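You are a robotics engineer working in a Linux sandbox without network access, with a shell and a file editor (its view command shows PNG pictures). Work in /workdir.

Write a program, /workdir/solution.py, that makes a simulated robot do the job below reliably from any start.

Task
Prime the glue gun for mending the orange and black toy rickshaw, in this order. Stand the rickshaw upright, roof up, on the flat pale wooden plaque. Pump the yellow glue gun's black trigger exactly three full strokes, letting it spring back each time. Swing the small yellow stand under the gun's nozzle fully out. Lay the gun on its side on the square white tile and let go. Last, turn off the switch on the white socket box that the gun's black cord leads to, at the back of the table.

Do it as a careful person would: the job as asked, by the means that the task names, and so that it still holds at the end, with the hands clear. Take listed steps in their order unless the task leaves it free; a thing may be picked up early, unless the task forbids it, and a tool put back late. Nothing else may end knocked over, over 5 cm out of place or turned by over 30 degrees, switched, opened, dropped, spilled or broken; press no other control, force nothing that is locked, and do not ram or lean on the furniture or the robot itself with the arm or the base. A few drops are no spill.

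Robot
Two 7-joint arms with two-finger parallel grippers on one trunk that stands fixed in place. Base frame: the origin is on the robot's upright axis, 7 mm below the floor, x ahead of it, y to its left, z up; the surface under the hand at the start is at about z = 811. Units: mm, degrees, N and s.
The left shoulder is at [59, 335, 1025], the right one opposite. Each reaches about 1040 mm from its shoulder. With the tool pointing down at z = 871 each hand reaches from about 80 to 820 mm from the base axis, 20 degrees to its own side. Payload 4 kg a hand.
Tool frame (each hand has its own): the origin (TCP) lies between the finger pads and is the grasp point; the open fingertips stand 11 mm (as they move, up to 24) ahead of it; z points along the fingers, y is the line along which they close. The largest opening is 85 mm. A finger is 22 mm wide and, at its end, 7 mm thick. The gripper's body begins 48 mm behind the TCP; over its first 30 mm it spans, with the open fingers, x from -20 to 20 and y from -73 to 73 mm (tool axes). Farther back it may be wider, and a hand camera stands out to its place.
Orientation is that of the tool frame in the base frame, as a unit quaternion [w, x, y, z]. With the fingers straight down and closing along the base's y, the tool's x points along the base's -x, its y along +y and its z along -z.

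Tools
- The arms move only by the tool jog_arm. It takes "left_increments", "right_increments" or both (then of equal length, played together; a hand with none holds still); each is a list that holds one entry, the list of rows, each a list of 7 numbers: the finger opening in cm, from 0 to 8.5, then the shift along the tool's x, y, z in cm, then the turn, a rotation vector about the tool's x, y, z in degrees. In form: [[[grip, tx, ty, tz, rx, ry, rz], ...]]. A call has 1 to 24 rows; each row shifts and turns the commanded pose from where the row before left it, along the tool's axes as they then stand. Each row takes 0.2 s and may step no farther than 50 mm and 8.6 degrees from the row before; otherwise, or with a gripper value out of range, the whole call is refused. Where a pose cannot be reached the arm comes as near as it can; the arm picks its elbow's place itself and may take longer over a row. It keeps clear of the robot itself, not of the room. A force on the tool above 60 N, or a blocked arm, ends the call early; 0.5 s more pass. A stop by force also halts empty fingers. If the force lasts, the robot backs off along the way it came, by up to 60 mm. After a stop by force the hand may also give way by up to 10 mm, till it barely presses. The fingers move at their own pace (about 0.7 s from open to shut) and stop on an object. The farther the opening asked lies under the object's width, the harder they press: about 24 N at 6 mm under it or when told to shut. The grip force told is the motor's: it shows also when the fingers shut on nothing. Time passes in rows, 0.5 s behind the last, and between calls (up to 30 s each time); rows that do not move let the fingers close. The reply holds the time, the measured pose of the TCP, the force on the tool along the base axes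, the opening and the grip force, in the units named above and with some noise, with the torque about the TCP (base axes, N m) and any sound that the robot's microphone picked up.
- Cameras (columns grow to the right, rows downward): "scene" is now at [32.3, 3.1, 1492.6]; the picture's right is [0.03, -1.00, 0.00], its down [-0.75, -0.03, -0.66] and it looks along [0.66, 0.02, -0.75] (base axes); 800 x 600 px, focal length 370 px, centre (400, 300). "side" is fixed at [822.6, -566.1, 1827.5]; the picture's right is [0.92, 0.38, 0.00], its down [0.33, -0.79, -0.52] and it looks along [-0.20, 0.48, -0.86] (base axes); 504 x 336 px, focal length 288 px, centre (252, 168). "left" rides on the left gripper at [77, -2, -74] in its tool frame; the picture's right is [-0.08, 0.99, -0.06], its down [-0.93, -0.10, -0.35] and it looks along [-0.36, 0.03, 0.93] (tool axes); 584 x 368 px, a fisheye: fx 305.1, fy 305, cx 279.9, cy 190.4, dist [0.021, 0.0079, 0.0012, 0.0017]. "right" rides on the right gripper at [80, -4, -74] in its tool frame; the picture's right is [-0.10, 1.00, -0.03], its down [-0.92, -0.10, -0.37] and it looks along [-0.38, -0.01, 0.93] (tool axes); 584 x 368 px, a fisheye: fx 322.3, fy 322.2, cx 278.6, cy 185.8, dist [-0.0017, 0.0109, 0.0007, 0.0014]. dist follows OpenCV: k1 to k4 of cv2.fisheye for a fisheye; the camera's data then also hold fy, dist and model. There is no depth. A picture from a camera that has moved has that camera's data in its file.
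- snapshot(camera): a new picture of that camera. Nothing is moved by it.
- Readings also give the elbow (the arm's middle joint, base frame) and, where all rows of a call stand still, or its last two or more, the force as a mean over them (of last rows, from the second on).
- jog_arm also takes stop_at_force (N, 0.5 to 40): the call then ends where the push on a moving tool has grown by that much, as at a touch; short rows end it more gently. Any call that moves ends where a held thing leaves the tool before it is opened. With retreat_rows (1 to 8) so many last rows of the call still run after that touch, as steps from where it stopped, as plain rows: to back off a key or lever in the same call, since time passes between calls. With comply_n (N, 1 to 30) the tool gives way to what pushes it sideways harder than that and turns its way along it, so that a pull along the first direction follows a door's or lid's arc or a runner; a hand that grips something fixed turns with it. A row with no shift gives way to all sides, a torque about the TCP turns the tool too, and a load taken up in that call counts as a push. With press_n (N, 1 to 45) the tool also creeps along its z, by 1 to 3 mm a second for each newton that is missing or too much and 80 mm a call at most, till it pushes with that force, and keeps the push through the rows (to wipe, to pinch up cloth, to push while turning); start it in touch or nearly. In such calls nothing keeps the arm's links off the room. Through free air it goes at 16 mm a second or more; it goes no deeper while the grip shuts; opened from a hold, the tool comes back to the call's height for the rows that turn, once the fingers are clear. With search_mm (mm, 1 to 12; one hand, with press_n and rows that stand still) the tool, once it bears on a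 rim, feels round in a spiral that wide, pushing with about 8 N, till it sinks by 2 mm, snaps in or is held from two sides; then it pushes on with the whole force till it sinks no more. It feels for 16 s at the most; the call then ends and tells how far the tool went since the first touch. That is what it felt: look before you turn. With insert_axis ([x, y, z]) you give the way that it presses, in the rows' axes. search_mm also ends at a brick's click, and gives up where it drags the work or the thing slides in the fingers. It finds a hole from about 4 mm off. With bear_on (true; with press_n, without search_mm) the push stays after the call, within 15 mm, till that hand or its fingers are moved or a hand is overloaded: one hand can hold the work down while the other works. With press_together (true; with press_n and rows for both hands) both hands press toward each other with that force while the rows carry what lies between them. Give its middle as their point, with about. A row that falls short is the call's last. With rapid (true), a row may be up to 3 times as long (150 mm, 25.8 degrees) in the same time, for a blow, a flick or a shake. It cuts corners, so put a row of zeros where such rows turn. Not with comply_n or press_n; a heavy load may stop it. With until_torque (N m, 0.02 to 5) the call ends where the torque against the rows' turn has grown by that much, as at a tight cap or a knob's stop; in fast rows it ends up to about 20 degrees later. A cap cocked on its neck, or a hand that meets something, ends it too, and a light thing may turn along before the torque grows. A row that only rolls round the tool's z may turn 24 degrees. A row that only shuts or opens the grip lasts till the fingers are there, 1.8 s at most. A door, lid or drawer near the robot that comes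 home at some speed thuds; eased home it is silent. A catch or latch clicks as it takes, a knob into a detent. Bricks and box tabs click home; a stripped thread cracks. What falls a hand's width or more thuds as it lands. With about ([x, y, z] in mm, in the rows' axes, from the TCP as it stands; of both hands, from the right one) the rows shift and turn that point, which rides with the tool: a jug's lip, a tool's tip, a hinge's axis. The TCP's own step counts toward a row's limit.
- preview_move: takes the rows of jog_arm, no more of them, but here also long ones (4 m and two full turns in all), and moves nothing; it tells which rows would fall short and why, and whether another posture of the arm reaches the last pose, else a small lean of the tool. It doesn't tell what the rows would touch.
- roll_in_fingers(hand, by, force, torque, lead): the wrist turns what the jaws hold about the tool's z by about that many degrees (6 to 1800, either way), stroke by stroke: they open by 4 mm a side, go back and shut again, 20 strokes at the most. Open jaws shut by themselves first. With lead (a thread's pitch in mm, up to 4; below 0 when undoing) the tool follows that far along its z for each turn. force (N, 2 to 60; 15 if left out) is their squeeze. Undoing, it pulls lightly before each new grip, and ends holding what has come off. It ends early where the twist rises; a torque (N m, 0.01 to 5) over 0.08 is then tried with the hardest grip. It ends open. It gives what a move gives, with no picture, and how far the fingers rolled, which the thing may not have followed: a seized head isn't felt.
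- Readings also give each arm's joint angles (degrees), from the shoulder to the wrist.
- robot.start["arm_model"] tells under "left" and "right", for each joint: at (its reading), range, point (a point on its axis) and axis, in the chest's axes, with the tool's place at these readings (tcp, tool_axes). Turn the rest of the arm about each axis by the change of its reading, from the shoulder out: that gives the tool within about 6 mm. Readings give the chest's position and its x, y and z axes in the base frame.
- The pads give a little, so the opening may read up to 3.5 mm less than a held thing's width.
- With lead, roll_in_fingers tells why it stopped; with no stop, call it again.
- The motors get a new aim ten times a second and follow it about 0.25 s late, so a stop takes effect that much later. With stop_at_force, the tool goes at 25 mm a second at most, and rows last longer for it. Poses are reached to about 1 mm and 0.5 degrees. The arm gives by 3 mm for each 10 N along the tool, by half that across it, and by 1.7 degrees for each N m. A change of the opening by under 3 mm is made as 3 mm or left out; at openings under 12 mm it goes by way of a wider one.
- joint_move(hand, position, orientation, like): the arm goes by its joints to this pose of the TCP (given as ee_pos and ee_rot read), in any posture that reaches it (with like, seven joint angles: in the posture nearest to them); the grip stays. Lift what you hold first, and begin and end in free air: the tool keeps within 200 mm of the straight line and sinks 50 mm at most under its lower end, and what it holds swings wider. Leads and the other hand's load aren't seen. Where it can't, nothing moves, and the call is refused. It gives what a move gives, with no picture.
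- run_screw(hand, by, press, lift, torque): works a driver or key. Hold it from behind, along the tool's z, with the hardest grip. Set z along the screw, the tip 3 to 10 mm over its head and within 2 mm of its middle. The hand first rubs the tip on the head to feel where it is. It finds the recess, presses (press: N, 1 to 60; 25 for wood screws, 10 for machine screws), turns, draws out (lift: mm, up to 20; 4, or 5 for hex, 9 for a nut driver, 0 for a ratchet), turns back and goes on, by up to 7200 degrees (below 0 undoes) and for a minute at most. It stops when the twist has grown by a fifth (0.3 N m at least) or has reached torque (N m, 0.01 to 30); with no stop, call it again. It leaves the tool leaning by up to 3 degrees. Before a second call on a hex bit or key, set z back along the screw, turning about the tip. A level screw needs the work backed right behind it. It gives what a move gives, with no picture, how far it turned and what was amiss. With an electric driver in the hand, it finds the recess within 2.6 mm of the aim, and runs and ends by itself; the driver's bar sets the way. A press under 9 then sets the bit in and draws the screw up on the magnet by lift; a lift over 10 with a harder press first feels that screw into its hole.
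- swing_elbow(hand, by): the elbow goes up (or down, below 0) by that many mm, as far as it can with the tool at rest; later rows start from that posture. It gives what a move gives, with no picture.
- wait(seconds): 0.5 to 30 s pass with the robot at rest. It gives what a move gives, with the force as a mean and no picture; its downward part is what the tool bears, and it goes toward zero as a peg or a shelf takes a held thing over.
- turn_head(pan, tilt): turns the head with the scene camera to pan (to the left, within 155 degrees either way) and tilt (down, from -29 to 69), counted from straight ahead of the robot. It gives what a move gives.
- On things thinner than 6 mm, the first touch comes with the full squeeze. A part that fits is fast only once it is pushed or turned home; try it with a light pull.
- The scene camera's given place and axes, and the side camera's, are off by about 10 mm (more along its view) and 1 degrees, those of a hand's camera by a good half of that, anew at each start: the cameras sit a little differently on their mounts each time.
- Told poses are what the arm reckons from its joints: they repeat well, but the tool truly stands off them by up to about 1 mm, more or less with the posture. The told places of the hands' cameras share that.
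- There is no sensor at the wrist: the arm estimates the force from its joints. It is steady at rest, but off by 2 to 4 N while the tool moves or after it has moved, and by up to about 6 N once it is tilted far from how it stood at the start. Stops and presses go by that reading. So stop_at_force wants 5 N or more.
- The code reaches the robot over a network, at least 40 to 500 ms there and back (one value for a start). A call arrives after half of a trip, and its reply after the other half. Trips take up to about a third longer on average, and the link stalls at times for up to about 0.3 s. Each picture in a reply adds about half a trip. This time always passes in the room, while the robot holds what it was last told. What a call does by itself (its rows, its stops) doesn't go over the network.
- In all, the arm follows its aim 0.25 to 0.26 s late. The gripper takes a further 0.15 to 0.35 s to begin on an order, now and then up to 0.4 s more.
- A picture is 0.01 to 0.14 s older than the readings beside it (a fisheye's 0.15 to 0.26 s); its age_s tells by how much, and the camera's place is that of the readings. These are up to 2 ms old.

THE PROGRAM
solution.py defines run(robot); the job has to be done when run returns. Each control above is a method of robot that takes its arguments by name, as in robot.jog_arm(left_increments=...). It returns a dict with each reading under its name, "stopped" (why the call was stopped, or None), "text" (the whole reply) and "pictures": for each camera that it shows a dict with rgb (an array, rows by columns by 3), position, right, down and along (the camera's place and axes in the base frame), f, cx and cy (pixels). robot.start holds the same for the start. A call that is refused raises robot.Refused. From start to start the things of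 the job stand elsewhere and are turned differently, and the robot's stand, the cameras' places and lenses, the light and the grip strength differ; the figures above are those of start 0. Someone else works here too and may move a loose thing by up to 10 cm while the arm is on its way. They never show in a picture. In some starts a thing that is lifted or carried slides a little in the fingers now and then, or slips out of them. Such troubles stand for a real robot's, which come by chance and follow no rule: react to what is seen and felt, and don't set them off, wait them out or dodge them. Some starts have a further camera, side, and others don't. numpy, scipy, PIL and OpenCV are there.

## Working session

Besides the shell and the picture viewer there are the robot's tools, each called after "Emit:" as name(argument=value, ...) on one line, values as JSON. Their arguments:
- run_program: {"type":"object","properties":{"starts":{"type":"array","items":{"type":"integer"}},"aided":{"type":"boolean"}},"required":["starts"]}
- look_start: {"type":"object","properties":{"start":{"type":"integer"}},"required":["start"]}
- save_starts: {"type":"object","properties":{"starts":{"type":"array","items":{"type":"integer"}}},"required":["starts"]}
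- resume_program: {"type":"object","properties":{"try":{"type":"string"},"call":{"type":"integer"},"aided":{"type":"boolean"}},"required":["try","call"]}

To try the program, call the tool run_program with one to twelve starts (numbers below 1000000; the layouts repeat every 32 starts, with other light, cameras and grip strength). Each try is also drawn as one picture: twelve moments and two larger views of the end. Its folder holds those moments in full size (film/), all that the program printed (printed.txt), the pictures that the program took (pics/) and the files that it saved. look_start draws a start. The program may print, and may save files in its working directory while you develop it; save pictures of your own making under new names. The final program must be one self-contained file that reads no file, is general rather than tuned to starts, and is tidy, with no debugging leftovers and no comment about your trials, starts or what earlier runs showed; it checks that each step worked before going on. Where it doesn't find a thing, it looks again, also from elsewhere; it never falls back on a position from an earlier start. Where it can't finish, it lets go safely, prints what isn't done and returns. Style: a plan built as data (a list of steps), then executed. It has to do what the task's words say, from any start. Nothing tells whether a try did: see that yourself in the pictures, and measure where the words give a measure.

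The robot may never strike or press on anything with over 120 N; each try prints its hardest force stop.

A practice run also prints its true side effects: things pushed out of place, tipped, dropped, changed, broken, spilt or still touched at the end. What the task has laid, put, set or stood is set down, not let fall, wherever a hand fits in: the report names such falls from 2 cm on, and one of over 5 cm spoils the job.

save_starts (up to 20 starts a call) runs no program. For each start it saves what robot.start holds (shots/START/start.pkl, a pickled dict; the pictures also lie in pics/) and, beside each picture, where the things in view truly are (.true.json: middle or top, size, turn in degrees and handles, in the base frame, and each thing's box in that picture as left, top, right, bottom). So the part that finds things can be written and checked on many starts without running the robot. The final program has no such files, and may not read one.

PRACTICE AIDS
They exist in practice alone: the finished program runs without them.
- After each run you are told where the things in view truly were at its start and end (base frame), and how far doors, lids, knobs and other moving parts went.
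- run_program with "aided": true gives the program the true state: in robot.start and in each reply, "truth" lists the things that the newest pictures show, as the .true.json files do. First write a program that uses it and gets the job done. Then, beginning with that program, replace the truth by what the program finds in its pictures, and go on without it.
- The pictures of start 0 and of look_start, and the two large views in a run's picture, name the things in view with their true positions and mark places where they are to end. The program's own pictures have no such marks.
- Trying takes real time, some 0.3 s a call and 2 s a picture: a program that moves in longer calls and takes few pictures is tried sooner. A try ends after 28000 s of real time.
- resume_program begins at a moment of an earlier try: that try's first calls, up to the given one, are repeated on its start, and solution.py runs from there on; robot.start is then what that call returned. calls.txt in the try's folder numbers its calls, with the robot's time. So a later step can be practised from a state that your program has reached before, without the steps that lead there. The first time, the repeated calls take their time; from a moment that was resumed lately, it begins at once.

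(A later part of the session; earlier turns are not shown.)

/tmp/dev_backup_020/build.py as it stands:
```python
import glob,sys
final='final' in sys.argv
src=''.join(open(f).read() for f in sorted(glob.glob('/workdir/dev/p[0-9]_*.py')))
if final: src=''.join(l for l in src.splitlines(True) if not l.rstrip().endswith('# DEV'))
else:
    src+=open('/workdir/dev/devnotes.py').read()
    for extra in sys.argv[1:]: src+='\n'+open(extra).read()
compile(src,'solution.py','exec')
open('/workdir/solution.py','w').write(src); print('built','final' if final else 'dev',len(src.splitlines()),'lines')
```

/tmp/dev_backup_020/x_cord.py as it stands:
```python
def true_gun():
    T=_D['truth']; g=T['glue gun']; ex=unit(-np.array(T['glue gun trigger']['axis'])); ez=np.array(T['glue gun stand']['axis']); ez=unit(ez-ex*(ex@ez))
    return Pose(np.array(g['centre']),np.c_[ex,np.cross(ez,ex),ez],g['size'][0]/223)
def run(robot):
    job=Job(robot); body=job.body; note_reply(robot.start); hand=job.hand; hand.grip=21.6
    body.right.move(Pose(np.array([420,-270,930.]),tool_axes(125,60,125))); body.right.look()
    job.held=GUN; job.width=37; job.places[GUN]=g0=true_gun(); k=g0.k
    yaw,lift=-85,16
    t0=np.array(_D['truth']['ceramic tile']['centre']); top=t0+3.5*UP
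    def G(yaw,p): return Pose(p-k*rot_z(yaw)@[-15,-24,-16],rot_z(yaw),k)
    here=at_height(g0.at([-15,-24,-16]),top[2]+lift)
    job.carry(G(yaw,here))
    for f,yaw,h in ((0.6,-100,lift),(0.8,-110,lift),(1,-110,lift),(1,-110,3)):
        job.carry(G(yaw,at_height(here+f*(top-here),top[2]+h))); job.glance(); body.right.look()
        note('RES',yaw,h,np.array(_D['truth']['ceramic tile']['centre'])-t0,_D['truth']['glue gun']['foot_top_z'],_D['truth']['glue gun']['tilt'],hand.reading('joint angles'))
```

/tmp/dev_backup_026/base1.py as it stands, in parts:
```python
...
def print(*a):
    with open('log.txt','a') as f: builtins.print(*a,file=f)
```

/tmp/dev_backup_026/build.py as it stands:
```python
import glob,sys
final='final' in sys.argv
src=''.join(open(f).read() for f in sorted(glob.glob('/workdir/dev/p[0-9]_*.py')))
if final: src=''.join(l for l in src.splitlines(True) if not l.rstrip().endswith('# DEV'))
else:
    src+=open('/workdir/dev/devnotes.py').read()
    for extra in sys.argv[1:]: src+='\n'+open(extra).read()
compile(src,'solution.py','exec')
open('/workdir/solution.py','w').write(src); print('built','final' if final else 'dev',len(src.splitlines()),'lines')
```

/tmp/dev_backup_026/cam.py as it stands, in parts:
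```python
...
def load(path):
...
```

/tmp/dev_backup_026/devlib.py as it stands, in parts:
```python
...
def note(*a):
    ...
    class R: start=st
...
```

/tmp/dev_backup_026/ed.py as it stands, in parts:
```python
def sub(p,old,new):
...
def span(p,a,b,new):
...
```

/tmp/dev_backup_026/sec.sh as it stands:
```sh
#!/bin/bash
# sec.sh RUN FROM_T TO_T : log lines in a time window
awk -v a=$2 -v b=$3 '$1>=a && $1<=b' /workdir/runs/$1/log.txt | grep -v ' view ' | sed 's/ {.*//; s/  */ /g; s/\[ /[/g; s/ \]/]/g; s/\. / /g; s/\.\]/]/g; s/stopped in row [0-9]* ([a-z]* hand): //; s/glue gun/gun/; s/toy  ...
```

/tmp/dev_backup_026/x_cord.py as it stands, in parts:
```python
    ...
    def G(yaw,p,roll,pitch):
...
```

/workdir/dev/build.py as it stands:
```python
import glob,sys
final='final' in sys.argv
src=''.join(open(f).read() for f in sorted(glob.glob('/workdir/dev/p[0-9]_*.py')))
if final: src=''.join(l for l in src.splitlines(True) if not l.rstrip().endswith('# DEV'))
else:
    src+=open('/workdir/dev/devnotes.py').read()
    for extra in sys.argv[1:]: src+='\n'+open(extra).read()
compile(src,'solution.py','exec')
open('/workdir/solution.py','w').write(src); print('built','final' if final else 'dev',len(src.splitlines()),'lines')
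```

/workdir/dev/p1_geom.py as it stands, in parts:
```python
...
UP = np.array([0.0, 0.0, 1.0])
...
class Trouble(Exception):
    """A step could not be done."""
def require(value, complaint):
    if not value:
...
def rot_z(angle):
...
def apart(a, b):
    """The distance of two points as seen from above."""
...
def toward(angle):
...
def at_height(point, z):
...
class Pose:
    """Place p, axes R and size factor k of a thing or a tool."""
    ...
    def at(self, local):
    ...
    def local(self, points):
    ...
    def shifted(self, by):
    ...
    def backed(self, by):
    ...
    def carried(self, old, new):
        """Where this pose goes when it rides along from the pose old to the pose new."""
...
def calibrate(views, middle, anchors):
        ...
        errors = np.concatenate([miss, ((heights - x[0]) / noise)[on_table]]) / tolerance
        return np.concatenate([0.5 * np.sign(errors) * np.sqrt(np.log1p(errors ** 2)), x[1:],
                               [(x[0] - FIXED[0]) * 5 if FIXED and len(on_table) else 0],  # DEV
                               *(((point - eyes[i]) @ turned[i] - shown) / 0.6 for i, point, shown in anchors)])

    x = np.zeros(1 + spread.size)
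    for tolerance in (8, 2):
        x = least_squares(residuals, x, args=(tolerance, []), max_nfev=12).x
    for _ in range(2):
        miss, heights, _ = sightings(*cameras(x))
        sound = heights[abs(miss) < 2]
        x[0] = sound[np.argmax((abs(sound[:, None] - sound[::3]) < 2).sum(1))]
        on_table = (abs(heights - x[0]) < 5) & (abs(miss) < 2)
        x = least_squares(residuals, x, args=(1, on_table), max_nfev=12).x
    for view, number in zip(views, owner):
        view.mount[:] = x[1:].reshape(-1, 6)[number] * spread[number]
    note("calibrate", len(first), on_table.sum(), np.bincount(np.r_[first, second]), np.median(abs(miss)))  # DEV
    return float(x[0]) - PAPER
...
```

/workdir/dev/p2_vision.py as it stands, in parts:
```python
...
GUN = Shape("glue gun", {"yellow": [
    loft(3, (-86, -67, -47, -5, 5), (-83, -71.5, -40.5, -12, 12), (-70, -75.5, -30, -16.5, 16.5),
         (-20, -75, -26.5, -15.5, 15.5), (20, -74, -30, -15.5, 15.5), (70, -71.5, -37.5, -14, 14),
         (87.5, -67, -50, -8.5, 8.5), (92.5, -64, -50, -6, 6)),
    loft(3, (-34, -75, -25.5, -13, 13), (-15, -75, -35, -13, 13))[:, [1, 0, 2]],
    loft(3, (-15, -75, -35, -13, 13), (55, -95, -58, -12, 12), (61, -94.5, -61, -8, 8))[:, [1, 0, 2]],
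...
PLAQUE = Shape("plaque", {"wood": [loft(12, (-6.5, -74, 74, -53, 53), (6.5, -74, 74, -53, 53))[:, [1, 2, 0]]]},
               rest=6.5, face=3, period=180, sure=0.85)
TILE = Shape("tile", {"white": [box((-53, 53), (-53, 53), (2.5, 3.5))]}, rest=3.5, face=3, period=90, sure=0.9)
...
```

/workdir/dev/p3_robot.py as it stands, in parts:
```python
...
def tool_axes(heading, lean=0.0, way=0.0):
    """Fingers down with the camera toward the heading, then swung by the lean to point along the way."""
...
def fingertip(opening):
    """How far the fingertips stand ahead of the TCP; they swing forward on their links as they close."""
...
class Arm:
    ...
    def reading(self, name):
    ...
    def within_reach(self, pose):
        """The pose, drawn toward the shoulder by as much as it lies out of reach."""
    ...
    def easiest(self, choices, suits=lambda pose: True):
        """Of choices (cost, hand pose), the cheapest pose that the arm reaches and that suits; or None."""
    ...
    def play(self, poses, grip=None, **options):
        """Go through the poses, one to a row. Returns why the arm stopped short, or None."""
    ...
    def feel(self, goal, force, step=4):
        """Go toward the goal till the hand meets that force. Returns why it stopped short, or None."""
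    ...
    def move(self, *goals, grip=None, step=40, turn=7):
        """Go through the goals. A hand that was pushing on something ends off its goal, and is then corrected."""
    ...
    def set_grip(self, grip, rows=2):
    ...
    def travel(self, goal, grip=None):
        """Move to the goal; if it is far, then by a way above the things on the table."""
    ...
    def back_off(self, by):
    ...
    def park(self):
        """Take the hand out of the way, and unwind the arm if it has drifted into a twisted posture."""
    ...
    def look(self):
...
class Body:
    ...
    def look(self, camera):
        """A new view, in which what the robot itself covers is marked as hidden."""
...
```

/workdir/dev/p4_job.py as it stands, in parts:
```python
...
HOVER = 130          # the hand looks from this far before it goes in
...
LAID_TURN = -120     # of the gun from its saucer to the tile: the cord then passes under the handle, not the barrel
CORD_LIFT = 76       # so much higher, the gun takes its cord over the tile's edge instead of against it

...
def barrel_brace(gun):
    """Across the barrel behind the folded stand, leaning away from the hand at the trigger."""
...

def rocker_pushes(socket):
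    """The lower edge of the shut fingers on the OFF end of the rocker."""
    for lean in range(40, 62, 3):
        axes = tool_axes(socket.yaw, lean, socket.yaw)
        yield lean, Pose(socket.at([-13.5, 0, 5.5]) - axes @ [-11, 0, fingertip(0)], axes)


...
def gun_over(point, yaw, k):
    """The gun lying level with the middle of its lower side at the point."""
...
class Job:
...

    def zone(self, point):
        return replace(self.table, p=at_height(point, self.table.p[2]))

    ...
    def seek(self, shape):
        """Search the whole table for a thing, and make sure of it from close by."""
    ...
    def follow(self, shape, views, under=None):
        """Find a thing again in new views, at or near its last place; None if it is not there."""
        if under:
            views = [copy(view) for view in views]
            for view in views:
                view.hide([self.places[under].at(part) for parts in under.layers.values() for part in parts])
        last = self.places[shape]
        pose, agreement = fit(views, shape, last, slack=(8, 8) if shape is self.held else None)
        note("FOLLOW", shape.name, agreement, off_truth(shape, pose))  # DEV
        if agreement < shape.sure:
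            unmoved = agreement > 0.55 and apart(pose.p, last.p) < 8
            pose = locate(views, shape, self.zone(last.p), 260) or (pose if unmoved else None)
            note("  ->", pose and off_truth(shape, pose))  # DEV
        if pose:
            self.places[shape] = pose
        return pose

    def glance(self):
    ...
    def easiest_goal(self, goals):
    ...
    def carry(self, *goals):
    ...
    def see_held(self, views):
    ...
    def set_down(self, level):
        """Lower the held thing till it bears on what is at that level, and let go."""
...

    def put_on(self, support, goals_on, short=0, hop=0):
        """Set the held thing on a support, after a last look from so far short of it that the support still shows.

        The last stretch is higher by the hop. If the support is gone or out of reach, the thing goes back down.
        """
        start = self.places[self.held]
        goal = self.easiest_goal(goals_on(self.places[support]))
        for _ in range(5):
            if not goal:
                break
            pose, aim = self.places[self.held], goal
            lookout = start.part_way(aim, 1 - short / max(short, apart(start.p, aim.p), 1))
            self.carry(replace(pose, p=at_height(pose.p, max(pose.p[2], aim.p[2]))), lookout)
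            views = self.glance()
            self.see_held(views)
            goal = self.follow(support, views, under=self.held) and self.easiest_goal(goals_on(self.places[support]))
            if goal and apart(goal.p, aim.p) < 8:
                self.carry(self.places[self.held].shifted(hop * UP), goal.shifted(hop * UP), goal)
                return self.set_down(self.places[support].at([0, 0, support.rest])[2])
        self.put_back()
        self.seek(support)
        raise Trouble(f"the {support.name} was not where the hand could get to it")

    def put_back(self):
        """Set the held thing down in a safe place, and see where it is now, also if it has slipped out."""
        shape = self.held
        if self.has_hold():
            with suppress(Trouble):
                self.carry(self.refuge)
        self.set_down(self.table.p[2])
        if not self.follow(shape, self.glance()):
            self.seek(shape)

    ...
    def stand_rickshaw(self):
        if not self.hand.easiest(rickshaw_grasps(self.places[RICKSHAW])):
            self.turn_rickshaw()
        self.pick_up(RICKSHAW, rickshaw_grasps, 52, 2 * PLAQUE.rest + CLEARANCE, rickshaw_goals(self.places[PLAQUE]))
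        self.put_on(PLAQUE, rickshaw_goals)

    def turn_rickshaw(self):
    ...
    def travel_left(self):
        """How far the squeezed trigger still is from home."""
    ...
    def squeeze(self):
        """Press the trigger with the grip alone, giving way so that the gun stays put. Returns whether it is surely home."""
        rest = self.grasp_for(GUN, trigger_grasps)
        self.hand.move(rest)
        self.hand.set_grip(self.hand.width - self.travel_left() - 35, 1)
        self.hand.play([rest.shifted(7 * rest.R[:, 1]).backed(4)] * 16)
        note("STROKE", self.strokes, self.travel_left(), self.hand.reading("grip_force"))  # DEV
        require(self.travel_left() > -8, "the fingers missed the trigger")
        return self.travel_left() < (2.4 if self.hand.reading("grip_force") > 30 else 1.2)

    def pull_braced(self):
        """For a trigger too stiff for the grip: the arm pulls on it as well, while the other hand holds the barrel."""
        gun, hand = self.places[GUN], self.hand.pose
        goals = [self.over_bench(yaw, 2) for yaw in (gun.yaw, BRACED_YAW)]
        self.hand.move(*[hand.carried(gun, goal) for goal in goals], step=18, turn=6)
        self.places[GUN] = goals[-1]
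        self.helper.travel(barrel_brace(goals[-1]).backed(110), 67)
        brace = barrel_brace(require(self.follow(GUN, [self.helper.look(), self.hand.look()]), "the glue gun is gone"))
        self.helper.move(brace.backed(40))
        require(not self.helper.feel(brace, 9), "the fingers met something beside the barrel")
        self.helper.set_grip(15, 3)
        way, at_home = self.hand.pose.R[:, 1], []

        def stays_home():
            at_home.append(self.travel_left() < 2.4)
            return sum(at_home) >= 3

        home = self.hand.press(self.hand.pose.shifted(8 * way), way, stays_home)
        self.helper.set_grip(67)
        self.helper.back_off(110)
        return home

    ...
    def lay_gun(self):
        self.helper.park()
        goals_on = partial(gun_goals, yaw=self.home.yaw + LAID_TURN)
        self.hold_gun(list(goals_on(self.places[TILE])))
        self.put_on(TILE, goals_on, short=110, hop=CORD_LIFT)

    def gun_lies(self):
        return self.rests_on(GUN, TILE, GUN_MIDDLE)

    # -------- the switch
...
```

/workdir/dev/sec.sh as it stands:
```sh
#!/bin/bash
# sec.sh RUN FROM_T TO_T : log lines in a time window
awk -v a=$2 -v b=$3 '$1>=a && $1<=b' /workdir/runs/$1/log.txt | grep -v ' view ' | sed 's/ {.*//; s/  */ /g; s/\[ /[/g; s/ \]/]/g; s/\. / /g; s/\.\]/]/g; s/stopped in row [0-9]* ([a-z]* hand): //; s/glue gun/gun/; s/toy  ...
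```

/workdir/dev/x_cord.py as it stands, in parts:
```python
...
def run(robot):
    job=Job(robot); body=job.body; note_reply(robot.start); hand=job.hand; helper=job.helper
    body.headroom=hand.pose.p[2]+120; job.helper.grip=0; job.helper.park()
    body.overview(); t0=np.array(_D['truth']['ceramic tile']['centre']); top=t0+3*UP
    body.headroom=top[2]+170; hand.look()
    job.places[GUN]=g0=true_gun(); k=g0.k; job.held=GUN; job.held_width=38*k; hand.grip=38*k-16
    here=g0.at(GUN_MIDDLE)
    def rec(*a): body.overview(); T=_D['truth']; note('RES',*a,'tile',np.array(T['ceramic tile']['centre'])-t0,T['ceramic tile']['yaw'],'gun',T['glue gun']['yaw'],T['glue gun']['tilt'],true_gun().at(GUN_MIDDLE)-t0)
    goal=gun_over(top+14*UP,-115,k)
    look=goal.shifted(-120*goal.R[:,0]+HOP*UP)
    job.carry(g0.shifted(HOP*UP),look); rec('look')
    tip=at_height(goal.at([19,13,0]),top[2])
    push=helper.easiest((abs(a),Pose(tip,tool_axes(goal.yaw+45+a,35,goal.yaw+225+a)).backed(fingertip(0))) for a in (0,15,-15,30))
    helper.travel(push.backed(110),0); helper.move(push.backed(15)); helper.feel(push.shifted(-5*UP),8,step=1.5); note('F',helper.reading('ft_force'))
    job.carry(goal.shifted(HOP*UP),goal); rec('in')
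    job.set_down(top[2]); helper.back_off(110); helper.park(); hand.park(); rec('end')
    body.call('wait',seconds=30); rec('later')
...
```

View /tmp/m.png

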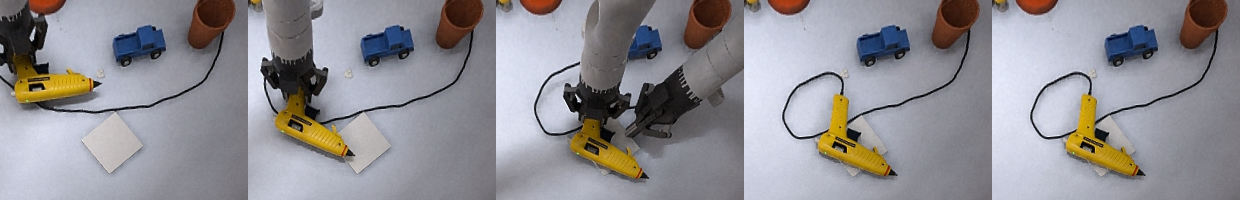

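```bash
cd /workdir && cat dev/devlib.py | head -60; cat > /tmp/room.py <<'EOF'
exec(open('/workdir/dev/devlib.py').read())
import glob
for s in range(22):
    T={}
    for f in glob.glob(f'/workdir/shots/{s}/pics/*.true.json'):
        j=json.load(open(f)); 
        for t in (j if isinstance(j,list) else j.get('things',j)): T[t['name']]=t
    g=T['glue gun']; G=Pose(np.array(g['centre']),rot_z(g['yaw'])); k=g['size'][0]/223
    t=np.array(T['ceramic tile']['centre']); p=np.array(T['wooden plaque']['centre'])
    goal=gun_over(t+17*UP,g['yaw']-120,k); out=[]
    for back in (0,60,120):
        rim=goal.shifted(-back*goal.R[:,0]).at(np.concatenate(GUN.layers['yellow']))
        out.append(round(np.linalg.norm((rim-p)[:,:2],axis=1).min()))
    print(s,'tile base',t.round(),'gunframe',G.local(t)[:2].round(),'plaque',G.local(p)[:2].round(),'clear to plaque centre',out)
EOF
python3 /tmp/room.py
```

```text
import sys,glob,pickle,time,os
sys.path.insert(0,'/workdir/dev')
import numpy as np, cv2
np.set_printoptions(precision=1,suppress=True,linewidth=170)
from mont import mont
from cam import grid
VERB=[False]
def note(*a):
    if VERB[0]: print('   ',*a)
for f in sorted(glob.glob('/workdir/dev/p[0-9]_*.py')): exec(compile(open(f).read(),f,'exec'))
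def survey(d,cal=True):
    D=pickle.load(open(d+'/shots.pkl','rb'))
    M={c:np.zeros(6) for c in('left','right','scene','side')}
    tz=None
    if cal: M,tz=pickle.load(open(d+'/cal.pkl','rb'))
    V=[]
    for s in D['shots']:
        v=View(s['cam'],s,M[s['cam']]); v.tag=s['tag']; v.hand=s['hand']; v.width=s['width']; V.append(v)
    return V,D['truth'],M,tz
def true_gun(T):
    g=T['glue gun']; ex=unit(-np.array(T['glue gun trigger']['axis'])); ez=np.array(T['glue gun stand']['axis']); ez=unit(ez-ex*(ex@ez))
    return Pose(np.array(g['centre']),np.c_[ex,np.cross(ez,ex),ez],g['size'][0]/223)
def rectv(v,P,xr,yr,res,z=0,g=True,step=10):
    xs=np.arange(xr[0],xr[1],1/res); ys=np.arange(yr[1],yr[0],-1/res); X,Y=np.meshgrid(xs,ys)
    im,seen=v.sample(v.rgb,P.at(np.stack([X,Y,X*0+z],-1))); im=im[...,::-1].copy(); im[~seen]//=2
    return grid(im,xr,yr,res,step) if g else im
def tipz_(w): return 11+np.sqrt(57.15**2-(w/2-4.9)**2)-43.04
def gripper_(w):
    t=tipz_(w); h=w/2; out=[]
    for s in(1,-1):
        out.append(np.r_[box((-13,13),(h-2,h+9),[t+1]),box((-15,15),(h-2,h+24),[t-45])]*[1,s,1])
        out.append(np.r_[box((-20,20),(h-4,h+32),[t-40]),box((-22,22),(0,max(45,h+34)),[-70])]*[1,s,1])
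    return out
def mask(v):
    if v.hand is None: return
    H=Pose(*v.hand); m=np.zeros(v.hidden.shape,np.uint8)
    for part in gripper_(v.width): cv2.fillConvexPoly(m,cv2.convexHull(v.project(H.at(part)).astype(np.int32)),1)
    v.hidden=m>0
NAMES={'glue gun':'glue gun','rickshaw':'toy rickshaw','plaque':'wooden plaque','tile':'ceramic tile'}

import json
from PIL import Image
def run_views(d):
    d='/workdir/runs/'+d; recs=[]
    with open(d+'/views.pkl','rb') as f:
        while True:
            try: recs.append(pickle.load(f))
            except EOFError: break
    files=[p for p in sorted(glob.glob(d+'/pics/*.png'),key=lambda p:int(os.path.basename(p).split('_')[0])) if not os.path.basename(p).startswith('000_')]
    assert len(files)==len(recs),(len(files),len(recs))
    V=[]
    for p,r in zip(files,recs):
        j=json.load(open(p[:-4]+'.json')); j['rgb']=np.array(Image.open(p).convert('RGB'))
        v=View(r['camera'],j,r['mount']); v.t=r['t']; v.truth=r['truth']; v.file=p
        v.hidden=np.unpackbits(r['hidden'])[:v.hidden.size].reshape(v.hidden.shape)>0; V.append(v)
    for v in V: v.mount=[w.mount for w in V if w.camera==v.camera][-1]
    return V
def run_table(d):
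    import re
    l=[x for x in open('/workdir/runs/'+d+'/log.txt') if 'SURVEY' in x][-1]
0 tile base [ 315. -137.  815.] gunframe [-342. -113.] plaque [-195.  326.] clear to plaque centre [378, 319, 259]
1 tile base [274.  74. 794.] gunframe [-330.   88.] plaque [-336.  283.] clear to plaque centre [103, 57, 46]
2 tile base [388. 136. 729.] gunframe [-276.   15.] plaque [-213.  177.] clear to plaque centre [101, 41, 5]
3 tile base [269. -93. 790.] gunframe [-351.  -91.] plaque [-254.  514.] clear to plaque centre [523, 467, 411]
4 tile base [ 326. -189.  736.] gunframe [-326. -191.] plaque [-298.  304.] clear to plaque centre [412, 358, 307]
5 tile base [296. 118. 734.] gunframe [-321.  131.] plaque [-290.  420.] clear to plaque centre [208, 153, 103]
6 tile base [352. 252. 826.] gunframe [-249.  125.] plaque [-223.  438.] clear to plaque centre [221, 167, 117]
7 tile base [309.  -8. 728.] gunframe [-306.   -2.] plaque [-257.  253.] clear to plaque centre [180, 122, 68]
8 tile base [527.  53. 749.] gunframe [-320. -133.] plaque [-325.  203.] clear to plaque centre [250, 200, 156]
9 tile base [375. -81. 714.] gunframe [-303. -180.] plaque [-97. 405.] clear to plaque centre [546, 487, 427]
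10 tile base [551. 159. 810.] gunframe [-358.  -46.] plaque [-258.  327.] clear to plaque centre [301, 242, 183]
11 tile base [309.  71. 718.] gunframe [-310.   27.] plaque [-153.  476.] clear to plaque centre [401, 341, 282]
12 tile base [316. -13. 711.] gunframe [-274.  -33.] plaque [-246.  168.] clear to plaque centre [125, 69, 28]
13 tile base [ 270. -111.  823.] gunframe [-393. -173.] plaque [-246.  554.] clear to plaque centre [652, 595, 538]
14 tile base [333.  76. 709.] gunframe [-298.   22.] plaque [-236.  274.] clear to plaque centre [184, 125, 68]
15 tile base [ 415. -175.  728.] gunframe [-270. -193.] plaque [-267.  194.] clear to plaque centre [303, 252, 205]
16 tile base [339.  17. 709.] gunframe [-271.  -79.] plaque [-205.  359.] clear to plaque centre [363, 307, 253]
17 tile base [425. 148. 712.] gunframe [-218.  114.] plaque [-170.  399.] clear to plaque centre [209, 152, 99]
18 tile base [398. 206. 802.] gunframe [-274.  158.] plaque [-325.  443.] clear to plaque centre [196, 156, 132]
19 tile base [376. 189. 779.] gunframe [-297.   38.] plaque [-292.  205.] clear to plaque centre [78, 29, 27]
20 tile base [ 331. -108.  825.] gunframe [-302. -158.] plaque [-298.  432.] clear to plaque centre [495, 444, 394]
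21 tile base [258. -48. 806.] gunframe [-373. -155.] plaque [-143.  451.] clear to plaque centre [566, 506, 446]
```

```bash
cd /workdir && python3 - <<'EOF'
s=open('dev/x_cord.py').read()
a=s.index("    look=goal.shifted"); 
s=s[:a]+'''    job.carry(g0.shifted((HOP-10)*UP),goal.shifted(HOP*UP)); rec('over')
    tip=at_height(goal.at([17,11,0]),top[2])
    def at(a):
        axes=tool_axes(goal.yaw+225+a,35,goal.yaw+225+a)
        axes=tool_axes(goal.yaw+45+a,35,goal.yaw+225+a)
        return Pose(tip-axes@[11,0,fingertip(0)],axes)
    push=helper.easiest((abs(a),at(a)) for a in (0,15,-15,30))
    helper.travel(push.backed(110),60); helper.look(); helper.move(push.backed(15),grip=0); helper.feel(push.shifted(-5*UP),10,step=1.5); note('F',helper.reading('ft_force'))
    job.carry(goal); rec('in')
    job.set_down(top[2]); helper.back_off(110); helper.set_grip(85); helper.look(); helper.park(); hand.park(); rec('end')
HOP=76
'''
open('dev/x_cord.py','w').write(s)
EOF
python3 dev/build.py dev/x_cord.py
```

```text
built dev 1469 lines
```

Emit:
resume_program(try="029_start20", call=148, aided=true)

```text
start 20: the program ran to its end; ended at 355 s after 23 calls; force stops 0; side effects: none; picture: runs/035_start20/film.png
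truly, at the start (base frame, mm): toy rickshaw middle [499.0, 486.0, 853.0], turned 3.0 degrees; wooden plaque middle [243.0, 475.0, 827.0], turned 32.0 degrees; glue gun trigger middle [589.0, 77.0, 843.0], slid to -0.0 (shut 0.0, open 15.0); glue gun stand middle [674.0, 76.0, 853.0], turned to 0.0 degrees (shut 0.0, open 80.0); glue gun middle [605.0, 95.0, 845.0], turned 9.0 degrees; ceramic tile middle [331.0, -108.0, 825.0], turned -141.0 degrees; socket switch middle [924.0, -394.0, 875.0], turned to 10.0 degrees (shut -10.0, open 10.0); toy truck middle [557.0, -171.0, 848.0], turned -76.0 degrees; rear axle middle [548.0, -134.0, 834.0], turned to 0.0 degrees (shut 0.0, open 360.0); glue gun cord middle [542.0, -203.0, 828.0]; toy wheel middle [464.0, 459.0, 830.0], turned -1.0 degrees; front axle middle [565.0, -205.0, 834.0], turned to 0.0 degrees (shut 0.0, open 360.0); toy wheel middle [673.0, 288.0, 824.0], turned -88.0 degrees; red paint jar middle [677.0, 173.0, 841.0], turned -116.0 degrees; toy wheel middle [685.0, 305.0, 824.0], turned -63.0 degrees; yellow paint jar middle [669.0, 139.0, 841.0], turned -148.0 degrees
truly, at the end (base frame, mm): toy rickshaw middle [244.0, 475.0, 866.0], turned -15.0 degrees; wooden plaque middle [243.0, 475.0, 827.0], turned 32.0 degrees; glue gun trigger middle [339.0, -99.0, 843.0], slid to -0.0 (shut 0.0, open 15.0); glue gun stand middle [294.0, -155.0, 843.0], turned to 80.0 degrees (shut 0.0, open 80.0); glue gun middle [345.0, -122.0, 841.0], turned -114.0 degrees; ceramic tile middle [331.0, -107.0, 825.0], turned -141.0 degrees; socket switch middle [924.0, -394.0, 875.0], turned to 10.0 degrees (shut -10.0, open 10.0); toy wheel middle [203.0, 460.0, 843.0], turned -40.0 degrees; clay pot middle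 [588.0, -319.0, 858.0], turned -88.0 degrees
truly, parts that move: glue gun trigger slides from 0 (shut) to 15 (open) mm: -0 at the start, -0 to -0 on the way, -0 at the end; glue gun stand turns from 0 (shut) to 80 (open) degrees: 0 at the start, 0 to 80 on the way, 80 at the end; socket switch turns from -10 (shut) to 10 (open) degrees: 10 at the start, 10 to 10 on the way, 10 at the end; rear axle turns from 0 (shut) to 360 (open) degrees: 0 at the start, 0 to 0 on the way, 0 at the end; front axle turns from 0 (shut) to 360 (open) degrees: 0 at the start, 0 to 0 on the way, 0 at the end
```

```bash
cd /workdir && grep -E "RES| F " runs/035_start20/log.txt | grep -v "  mv" | cut -c1-170; python3 dev/top.py 4 035_start20; python3 - <<'EOF'
import cv2,glob,numpy as np
a=cv2.imread('/tmp/m.png'); r=[cv2.imread(f) for f in sorted(glob.glob('/workdir/runs/035_start20/pics/*_right.png')) if '000_' not in f]
b=np.hstack(r); b=cv2.resize(b,(a.shape[1],int(b.shape[0]*a.shape[1]/b.shape[1])))
cv2.imwrite('/tmp/m.png',np.vstack([a,b]))
EOF
```

```text
 316.1 RES over tile [0. 0. 0.] -141.0 gun -115.0 3 [-0.2  0.9 91.4]
 328.5 F [ 0.6 -0.1 -1.2]
 330.5 RES in tile [0. 1. 0.] -141.0 gun -115.0 3 [-0.1  0.9 15.3]
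 354.2 RES end tile [0. 1. 0.] -141.0 gun -114.0 4 [3.  1.2 0.8]
```

View /tmp/m.png

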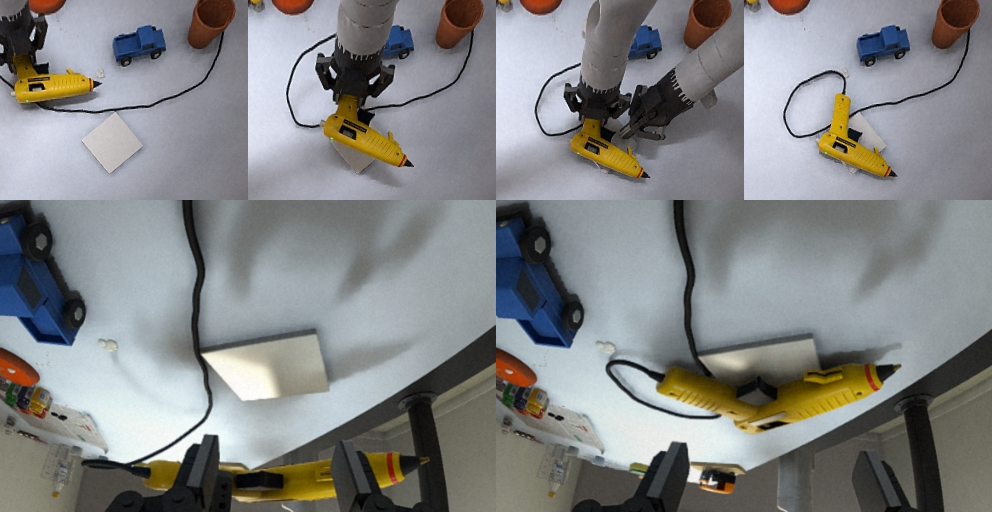

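```bash
cd /workdir && grep -l "slipped" runs/*/log.txt; grep -H "slipped" runs/*/log.txt | cut -c1-140; for d in runs/02[789]_start*; do echo -n "$(basename $d) "; awk '/===== lay/{f=1} /===== turn/{f=0} f' $d/log.txt | grep "FOLLOW tile" | awk '{printf "%s ", $4}'; echo; done; ls runs/029_start20
```

```text
027_start12 1.0 1.0 
027_start13 1.0 1.0 
027_start14 1.0 1.0 
027_start8 
028_start13 
028_start15 1.0 1.0 
028_start16 0.98 1.0 
028_start17 1.0 0.96 
028_start18 0.99 1.0 
028_start8 
029_start10 0.99 0.99 1.0 
029_start19 1.0 1.0 
029_start20 1.0 0.58 
029_start21 1.0 1.0 
029_start45 1.0 1.0 
029_start8 1.0 0.99 
calls.txt
film
film.png
log.txt
pics
printed.txt
solution.py
views.pkl
```

```bash
cd /workdir && bash dev/sec.sh 035_start20 316 341 170 | grep -v TRUE; tail -3 runs/035_start20/calls.txt | cut -c1-100
```

```text
316.1 mv l [372 -67 948] h -10 l 0 err 0.3 0.3 F [0 2.5 -4.2] w 38.8 33.6 q [30, 37, -38, 81, 22, 70, -60] 
316.1 RES over tile [0 0 0] -141.0 gun -115.0 3 [-0.2 0.9 91.4]
322.2 mv r [367 -207 945] h -70 l 35 err 0.2 0.3 F [-0.1 -1.6 -1.4] w 60.3 0.0 q [-34, 25, -37, 113, -21, 60, -58] 
324.8 mv r [349 -157 867] h -70 l 35 err 0.8 0.4 F [-1.6 -1.8 -1.9] w 0.0 24.9 q [-27, 34, -38, 122, -23, 40, -59] 
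328.5 mv r [346 -150 854] h -70 l 35 err 5.2 0.2 F [0.6 -0.1 -1.2] w 0.0 24.0 q [-25, 36, -37, 123, -23, 37, -59] the force on the tool changed by as much as was asked; 
328.5 F [0.6 -0.1 -1.2]
330.5 mv l [372 -67 872] h -10 l 0 err 0.4 0.1 F [-0.1 3 -3] w 38.8 33.8 q [31, 41, -34, 88, 25, 58, -62] 
330.5 RES in tile [0 1 0] -141.0 gun -115.0 3 [-0.1 0.9 15.3]
332.2 mv l [371 -67 864] h -10 l 0 err 1.3 0.0 F [-1.3 1.4 -1.2] w 38.8 33.6 q [32, 42, -34, 89, 26, 57, -63] 
334.6 mv l [373 -67 859] h -10 l 1 err 4.1 0.6 F [-0.4 1 3.9] w 38.8 34.1 q [31, 43, -34, 89, 25, 57, -62] 
336.7 mv l [373 -67 859] h -10 l 1 err 0.3 0.2 F [-0.9 1.6 -1.1] w 58.8 0.0 q [31, 42, -34, 89, 25, 57, -62] 
338.9 mv l [373 -65 985] h -10 l 0 err 3.9 0.5 F [-0.4 1.4 1.4] w 58.8 0.0 q [31, 34, -36, 78, 19, 74, -57] 
340.1 mv l [375 -67 988] h -10 l 1 err 1.0 0.1 F [-1.3 1.4 1.6] w 58.8 0.1 q [30, 34, -36, 76, 19, 76, -57] 
169 350.2 s jog_arm
170 354.2 s jog_arm
171 354.6 s snapshot
```

```bash
cd /workdir && grep -nE "=====|STROKE|TROUBLE|heard" runs/029_start10/log.txt | cut -c1-110; t=$(grep TROUBLE runs/029_start10/log.txt | head -1 | awk '{print $1}'); bash dev/sec.sh 029_start10 $(echo "$t-22"|bc) $t 150 | grep -v TRUE; grep -h STROKE runs/02[789]_start*/log.txt | awk '{printf "%s/%s ", $4, $5}'
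```

```text
1:   0.0 ===== find the things on the table
52:  94.1 ===== stand the rickshaw on the plaque
106: 171.1 ===== draw the glue gun back on its saucer
131: 200.7 ===== pump the trigger three full strokes
143: 216.4       heard: click
148: 220.3 STROKE 0 1.0 35.1
156: 226.5       heard: click
161: 230.4 STROKE 1 2.4 35.5
168: 238.9 TROUBLE the right hand fell short
174: 247.2 ===== pump the trigger three full strokes
189: 261.3       heard: click
191: 261.3 STROKE 2 1.7 34.3
198: 267.2 ===== swing the stand fully out
222: 301.3       heard: click
230: 307.9 ===== lay the glue gun on the tile
256: 329.1 ===== turn off the switch on the socket box
277: 355.7       heard: click
62.26/50.3 62.26/42.3 62.26/49.5 67.82/22.0 68.12/21.5 69.31/20.6 67.82/22.5 67.4/22.8 66.15/25.1 66.15/24.9 62.53/41.8 62.09/38.7 62.96/35.4 6.18/20.8 6.48/21.8 6.48/22.7 0.29/50.4 0.29/46.3 0.29/45.0 0.62/49.7 0.62/48.9 0.32/54.7 0.28/83.4 0.28/83.7 -0.02/83.0 0.53/50.0 0.53/50.3 0.13/49.7 1.05/42.3 1.05/37.5 1.05/42.2 1.0/35.1 2.4/35.5 1.7/34.3 1.03/41.6 1.33/40.7 0.63/42.4 4.18/27.1 4.18/28.0 3.28/28.5 -0.2/73.8 -0.2/74.7 -0.2/73.0 -0.51/82.8 -0.51/83.7 -0.51/84.4 1.01/43.6 0.61/38.8 1.01/41.6 bash: bc: command not found
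```

```bash
cd /workdir/dev && cat ed.py && python3 - <<'EOF'
from ed import *
sub(4,'''CORD_LIFT = 76       # so much higher, the gun takes its cord over the tile's edge instead of against it''',
'''CORD_LIFT = 80       # so much higher, the gun gets over the tile before its cord pushes against the tile's edge''')
sub(4,'''def rocker_pushes(socket):''','''def tile_holds(gun, tile):
    """The lower edge of the shut fingers on the tile, between the barrel and the handle of the gun that is to lie there."""
    spot = tile.at([0, 0, TILE.rest]) + 36 * tile.k * toward(gun.yaw + 45)
    for side in (45, 60, 30, 75):
        axes = tool_axes(gun.yaw + side, 30, gun.yaw + side + 180)
        yield abs(side - 45) / 10, Pose(spot - axes @ [11, 0, fingertip(0)], axes)


def rocker_pushes(socket):''')
span(4,'    def put_on(self','    def put_back(self','''    def bring_over(self, support, goals_on, look, lift=0):
        """Carry the held thing over a support, following that if it has been moved. Returns the goal, lower by the lift.

        If the support is gone or out of reach, the thing goes back down.
        """
        goal = self.easiest_goal(goals_on(self.places[support]))
        for _ in range(4):
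            if not goal:
                break
            pose, aim = self.places[self.held], goal.shifted(lift * UP)
            self.carry(replace(pose, p=at_height(pose.p, max(pose.p[2], aim.p[2]))), aim)
            views = look()
            self.see_held(views)
            goal = self.follow(support, views, under=self.held) and self.easiest_goal(goals_on(self.places[support]))
            if goal and apart(goal.p, aim.p) < 8 + lift / 3:
                return goal
            self.helper.park()
        self.put_back()
        self.seek(support)
        raise Trouble(f"the {support.name} was not where the hand could get to it")

''')
sub(4,'''        self.put_on(PLAQUE, rickshaw_goals)
''','''        self.carry(self.bring_over(PLAQUE, rickshaw_goals, self.glance))
        self.set_down(self.top_of(PLAQUE))
''')
sub(4,'''        self.put_on(TILE, goals_on, short=110, hop=CORD_LIFT)
''','''        goal = self.bring_over(TILE, goals_on, self.look_under_gun, CORD_LIFT)
        hold = self.tile_hold()
        self.helper.move(hold.backed(HOVER), hold.backed(18), grip=0, step=25)
        self.helper.feel(hold.shifted(-5 * UP), 9, step=2)
        self.helper.play([self.helper.pose.shifted(-4 * UP)] * 2)
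        self.carry(goal.shifted(CORD_LIFT * UP), goal)
        self.set_down(self.top_of(TILE))
        self.helper.back_off(HOVER)

    def tile_hold(self):
        """Where the free hand keeps the cord from pushing the tile away."""
        return require(self.helper.easiest(tile_holds(self.places[GUN], self.places[TILE])), "the tile is out of reach")

    def look_under_gun(self):
        self.helper.travel(self.helper.within_reach(self.tile_hold().backed(HOVER)), 50)
        return [self.helper.look(), *self.glance()]
''')
sub(4,'''    def gun_lies(self):
''','''    def gun_lies(self):
        self.helper.park()
''')
sub(4,'''    def zone(self, point):''','''    def top_of(self, shape):
        return self.places[shape].at([0, 0, shape.rest])[2]

    def zone(self, point):''')
sub(4,'''unmoved = agreement > 0.55 and apart(pose.p, last.p) < 8''','''unmoved = agreement > 0.75 * shape.sure and apart(pose.p, last.p) < 8''')
sub(4,'''        self.hand.play([rest.shifted(7 * rest.R[:, 1]).backed(4)] * 16)
''','''        for _ in range(2):
            self.hand.play([rest.shifted(7 * rest.R[:, 1]).backed(4)] * 16)
            if self.travel_left() < 1.2:
                break
''')
sub(4,'''        self.hand.move(*[hand.carried(gun, goal) for goal in goals], step=18, turn=6)
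        self.places[GUN] = goals[-1]
        self.helper.travel(barrel_brace(goals[-1]).backed(110), 67)
''','''        near = barrel_brace(goals[-1]).backed(40)
        goals[-1] = goals[-1].carried(near, self.helper.within_reach(near))
        self.hand.move(*[hand.carried(gun, goal) for goal in goals], step=18, turn=6)
        self.places[GUN] = goals[-1]
        self.helper.travel(self.helper.within_reach(barrel_brace(goals[-1]).backed(110)), 67)
''')
EOF
grep -n "def span" -A8 ed.py >/dev/null; cd ..; python3 dev/build.py; grep -n "def put_back" -B3 -A3 dev/p4_job.py
```

```text
def sub(p,old,new):
    p='/workdir/dev/'+{'1':'p1_geom.py','2':'p2_vision.py','3':'p3_robot.py','4':'p4_job.py'}.get(str(p),str(p))
    s=open(p).read(); assert s.count(old)==1,(p,old,s.count(old)); open(p,'w').write(s.replace(old,new))
def span(p,a,b,new):
    p='/workdir/dev/'+{'1':'p1_geom.py','2':'p2_vision.py','3':'p3_robot.py','4':'p4_job.py'}.get(str(p),str(p))
    s=open(p).read(); i=s.index(a); j=s.index(b,i+1); open(p,'w').write(s[:i]+new+s[j:])
built dev 1476 lines
286-        self.seek(support)
287-        raise Trouble(f"the {support.name} was not where the hand could get to it")
288-
289:    def put_back(self):
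290-        """Set the held thing down in a safe place, and see where it is now, also if it has slipped out."""
291-        shape = self.held
292-        if self.has_hold():
```

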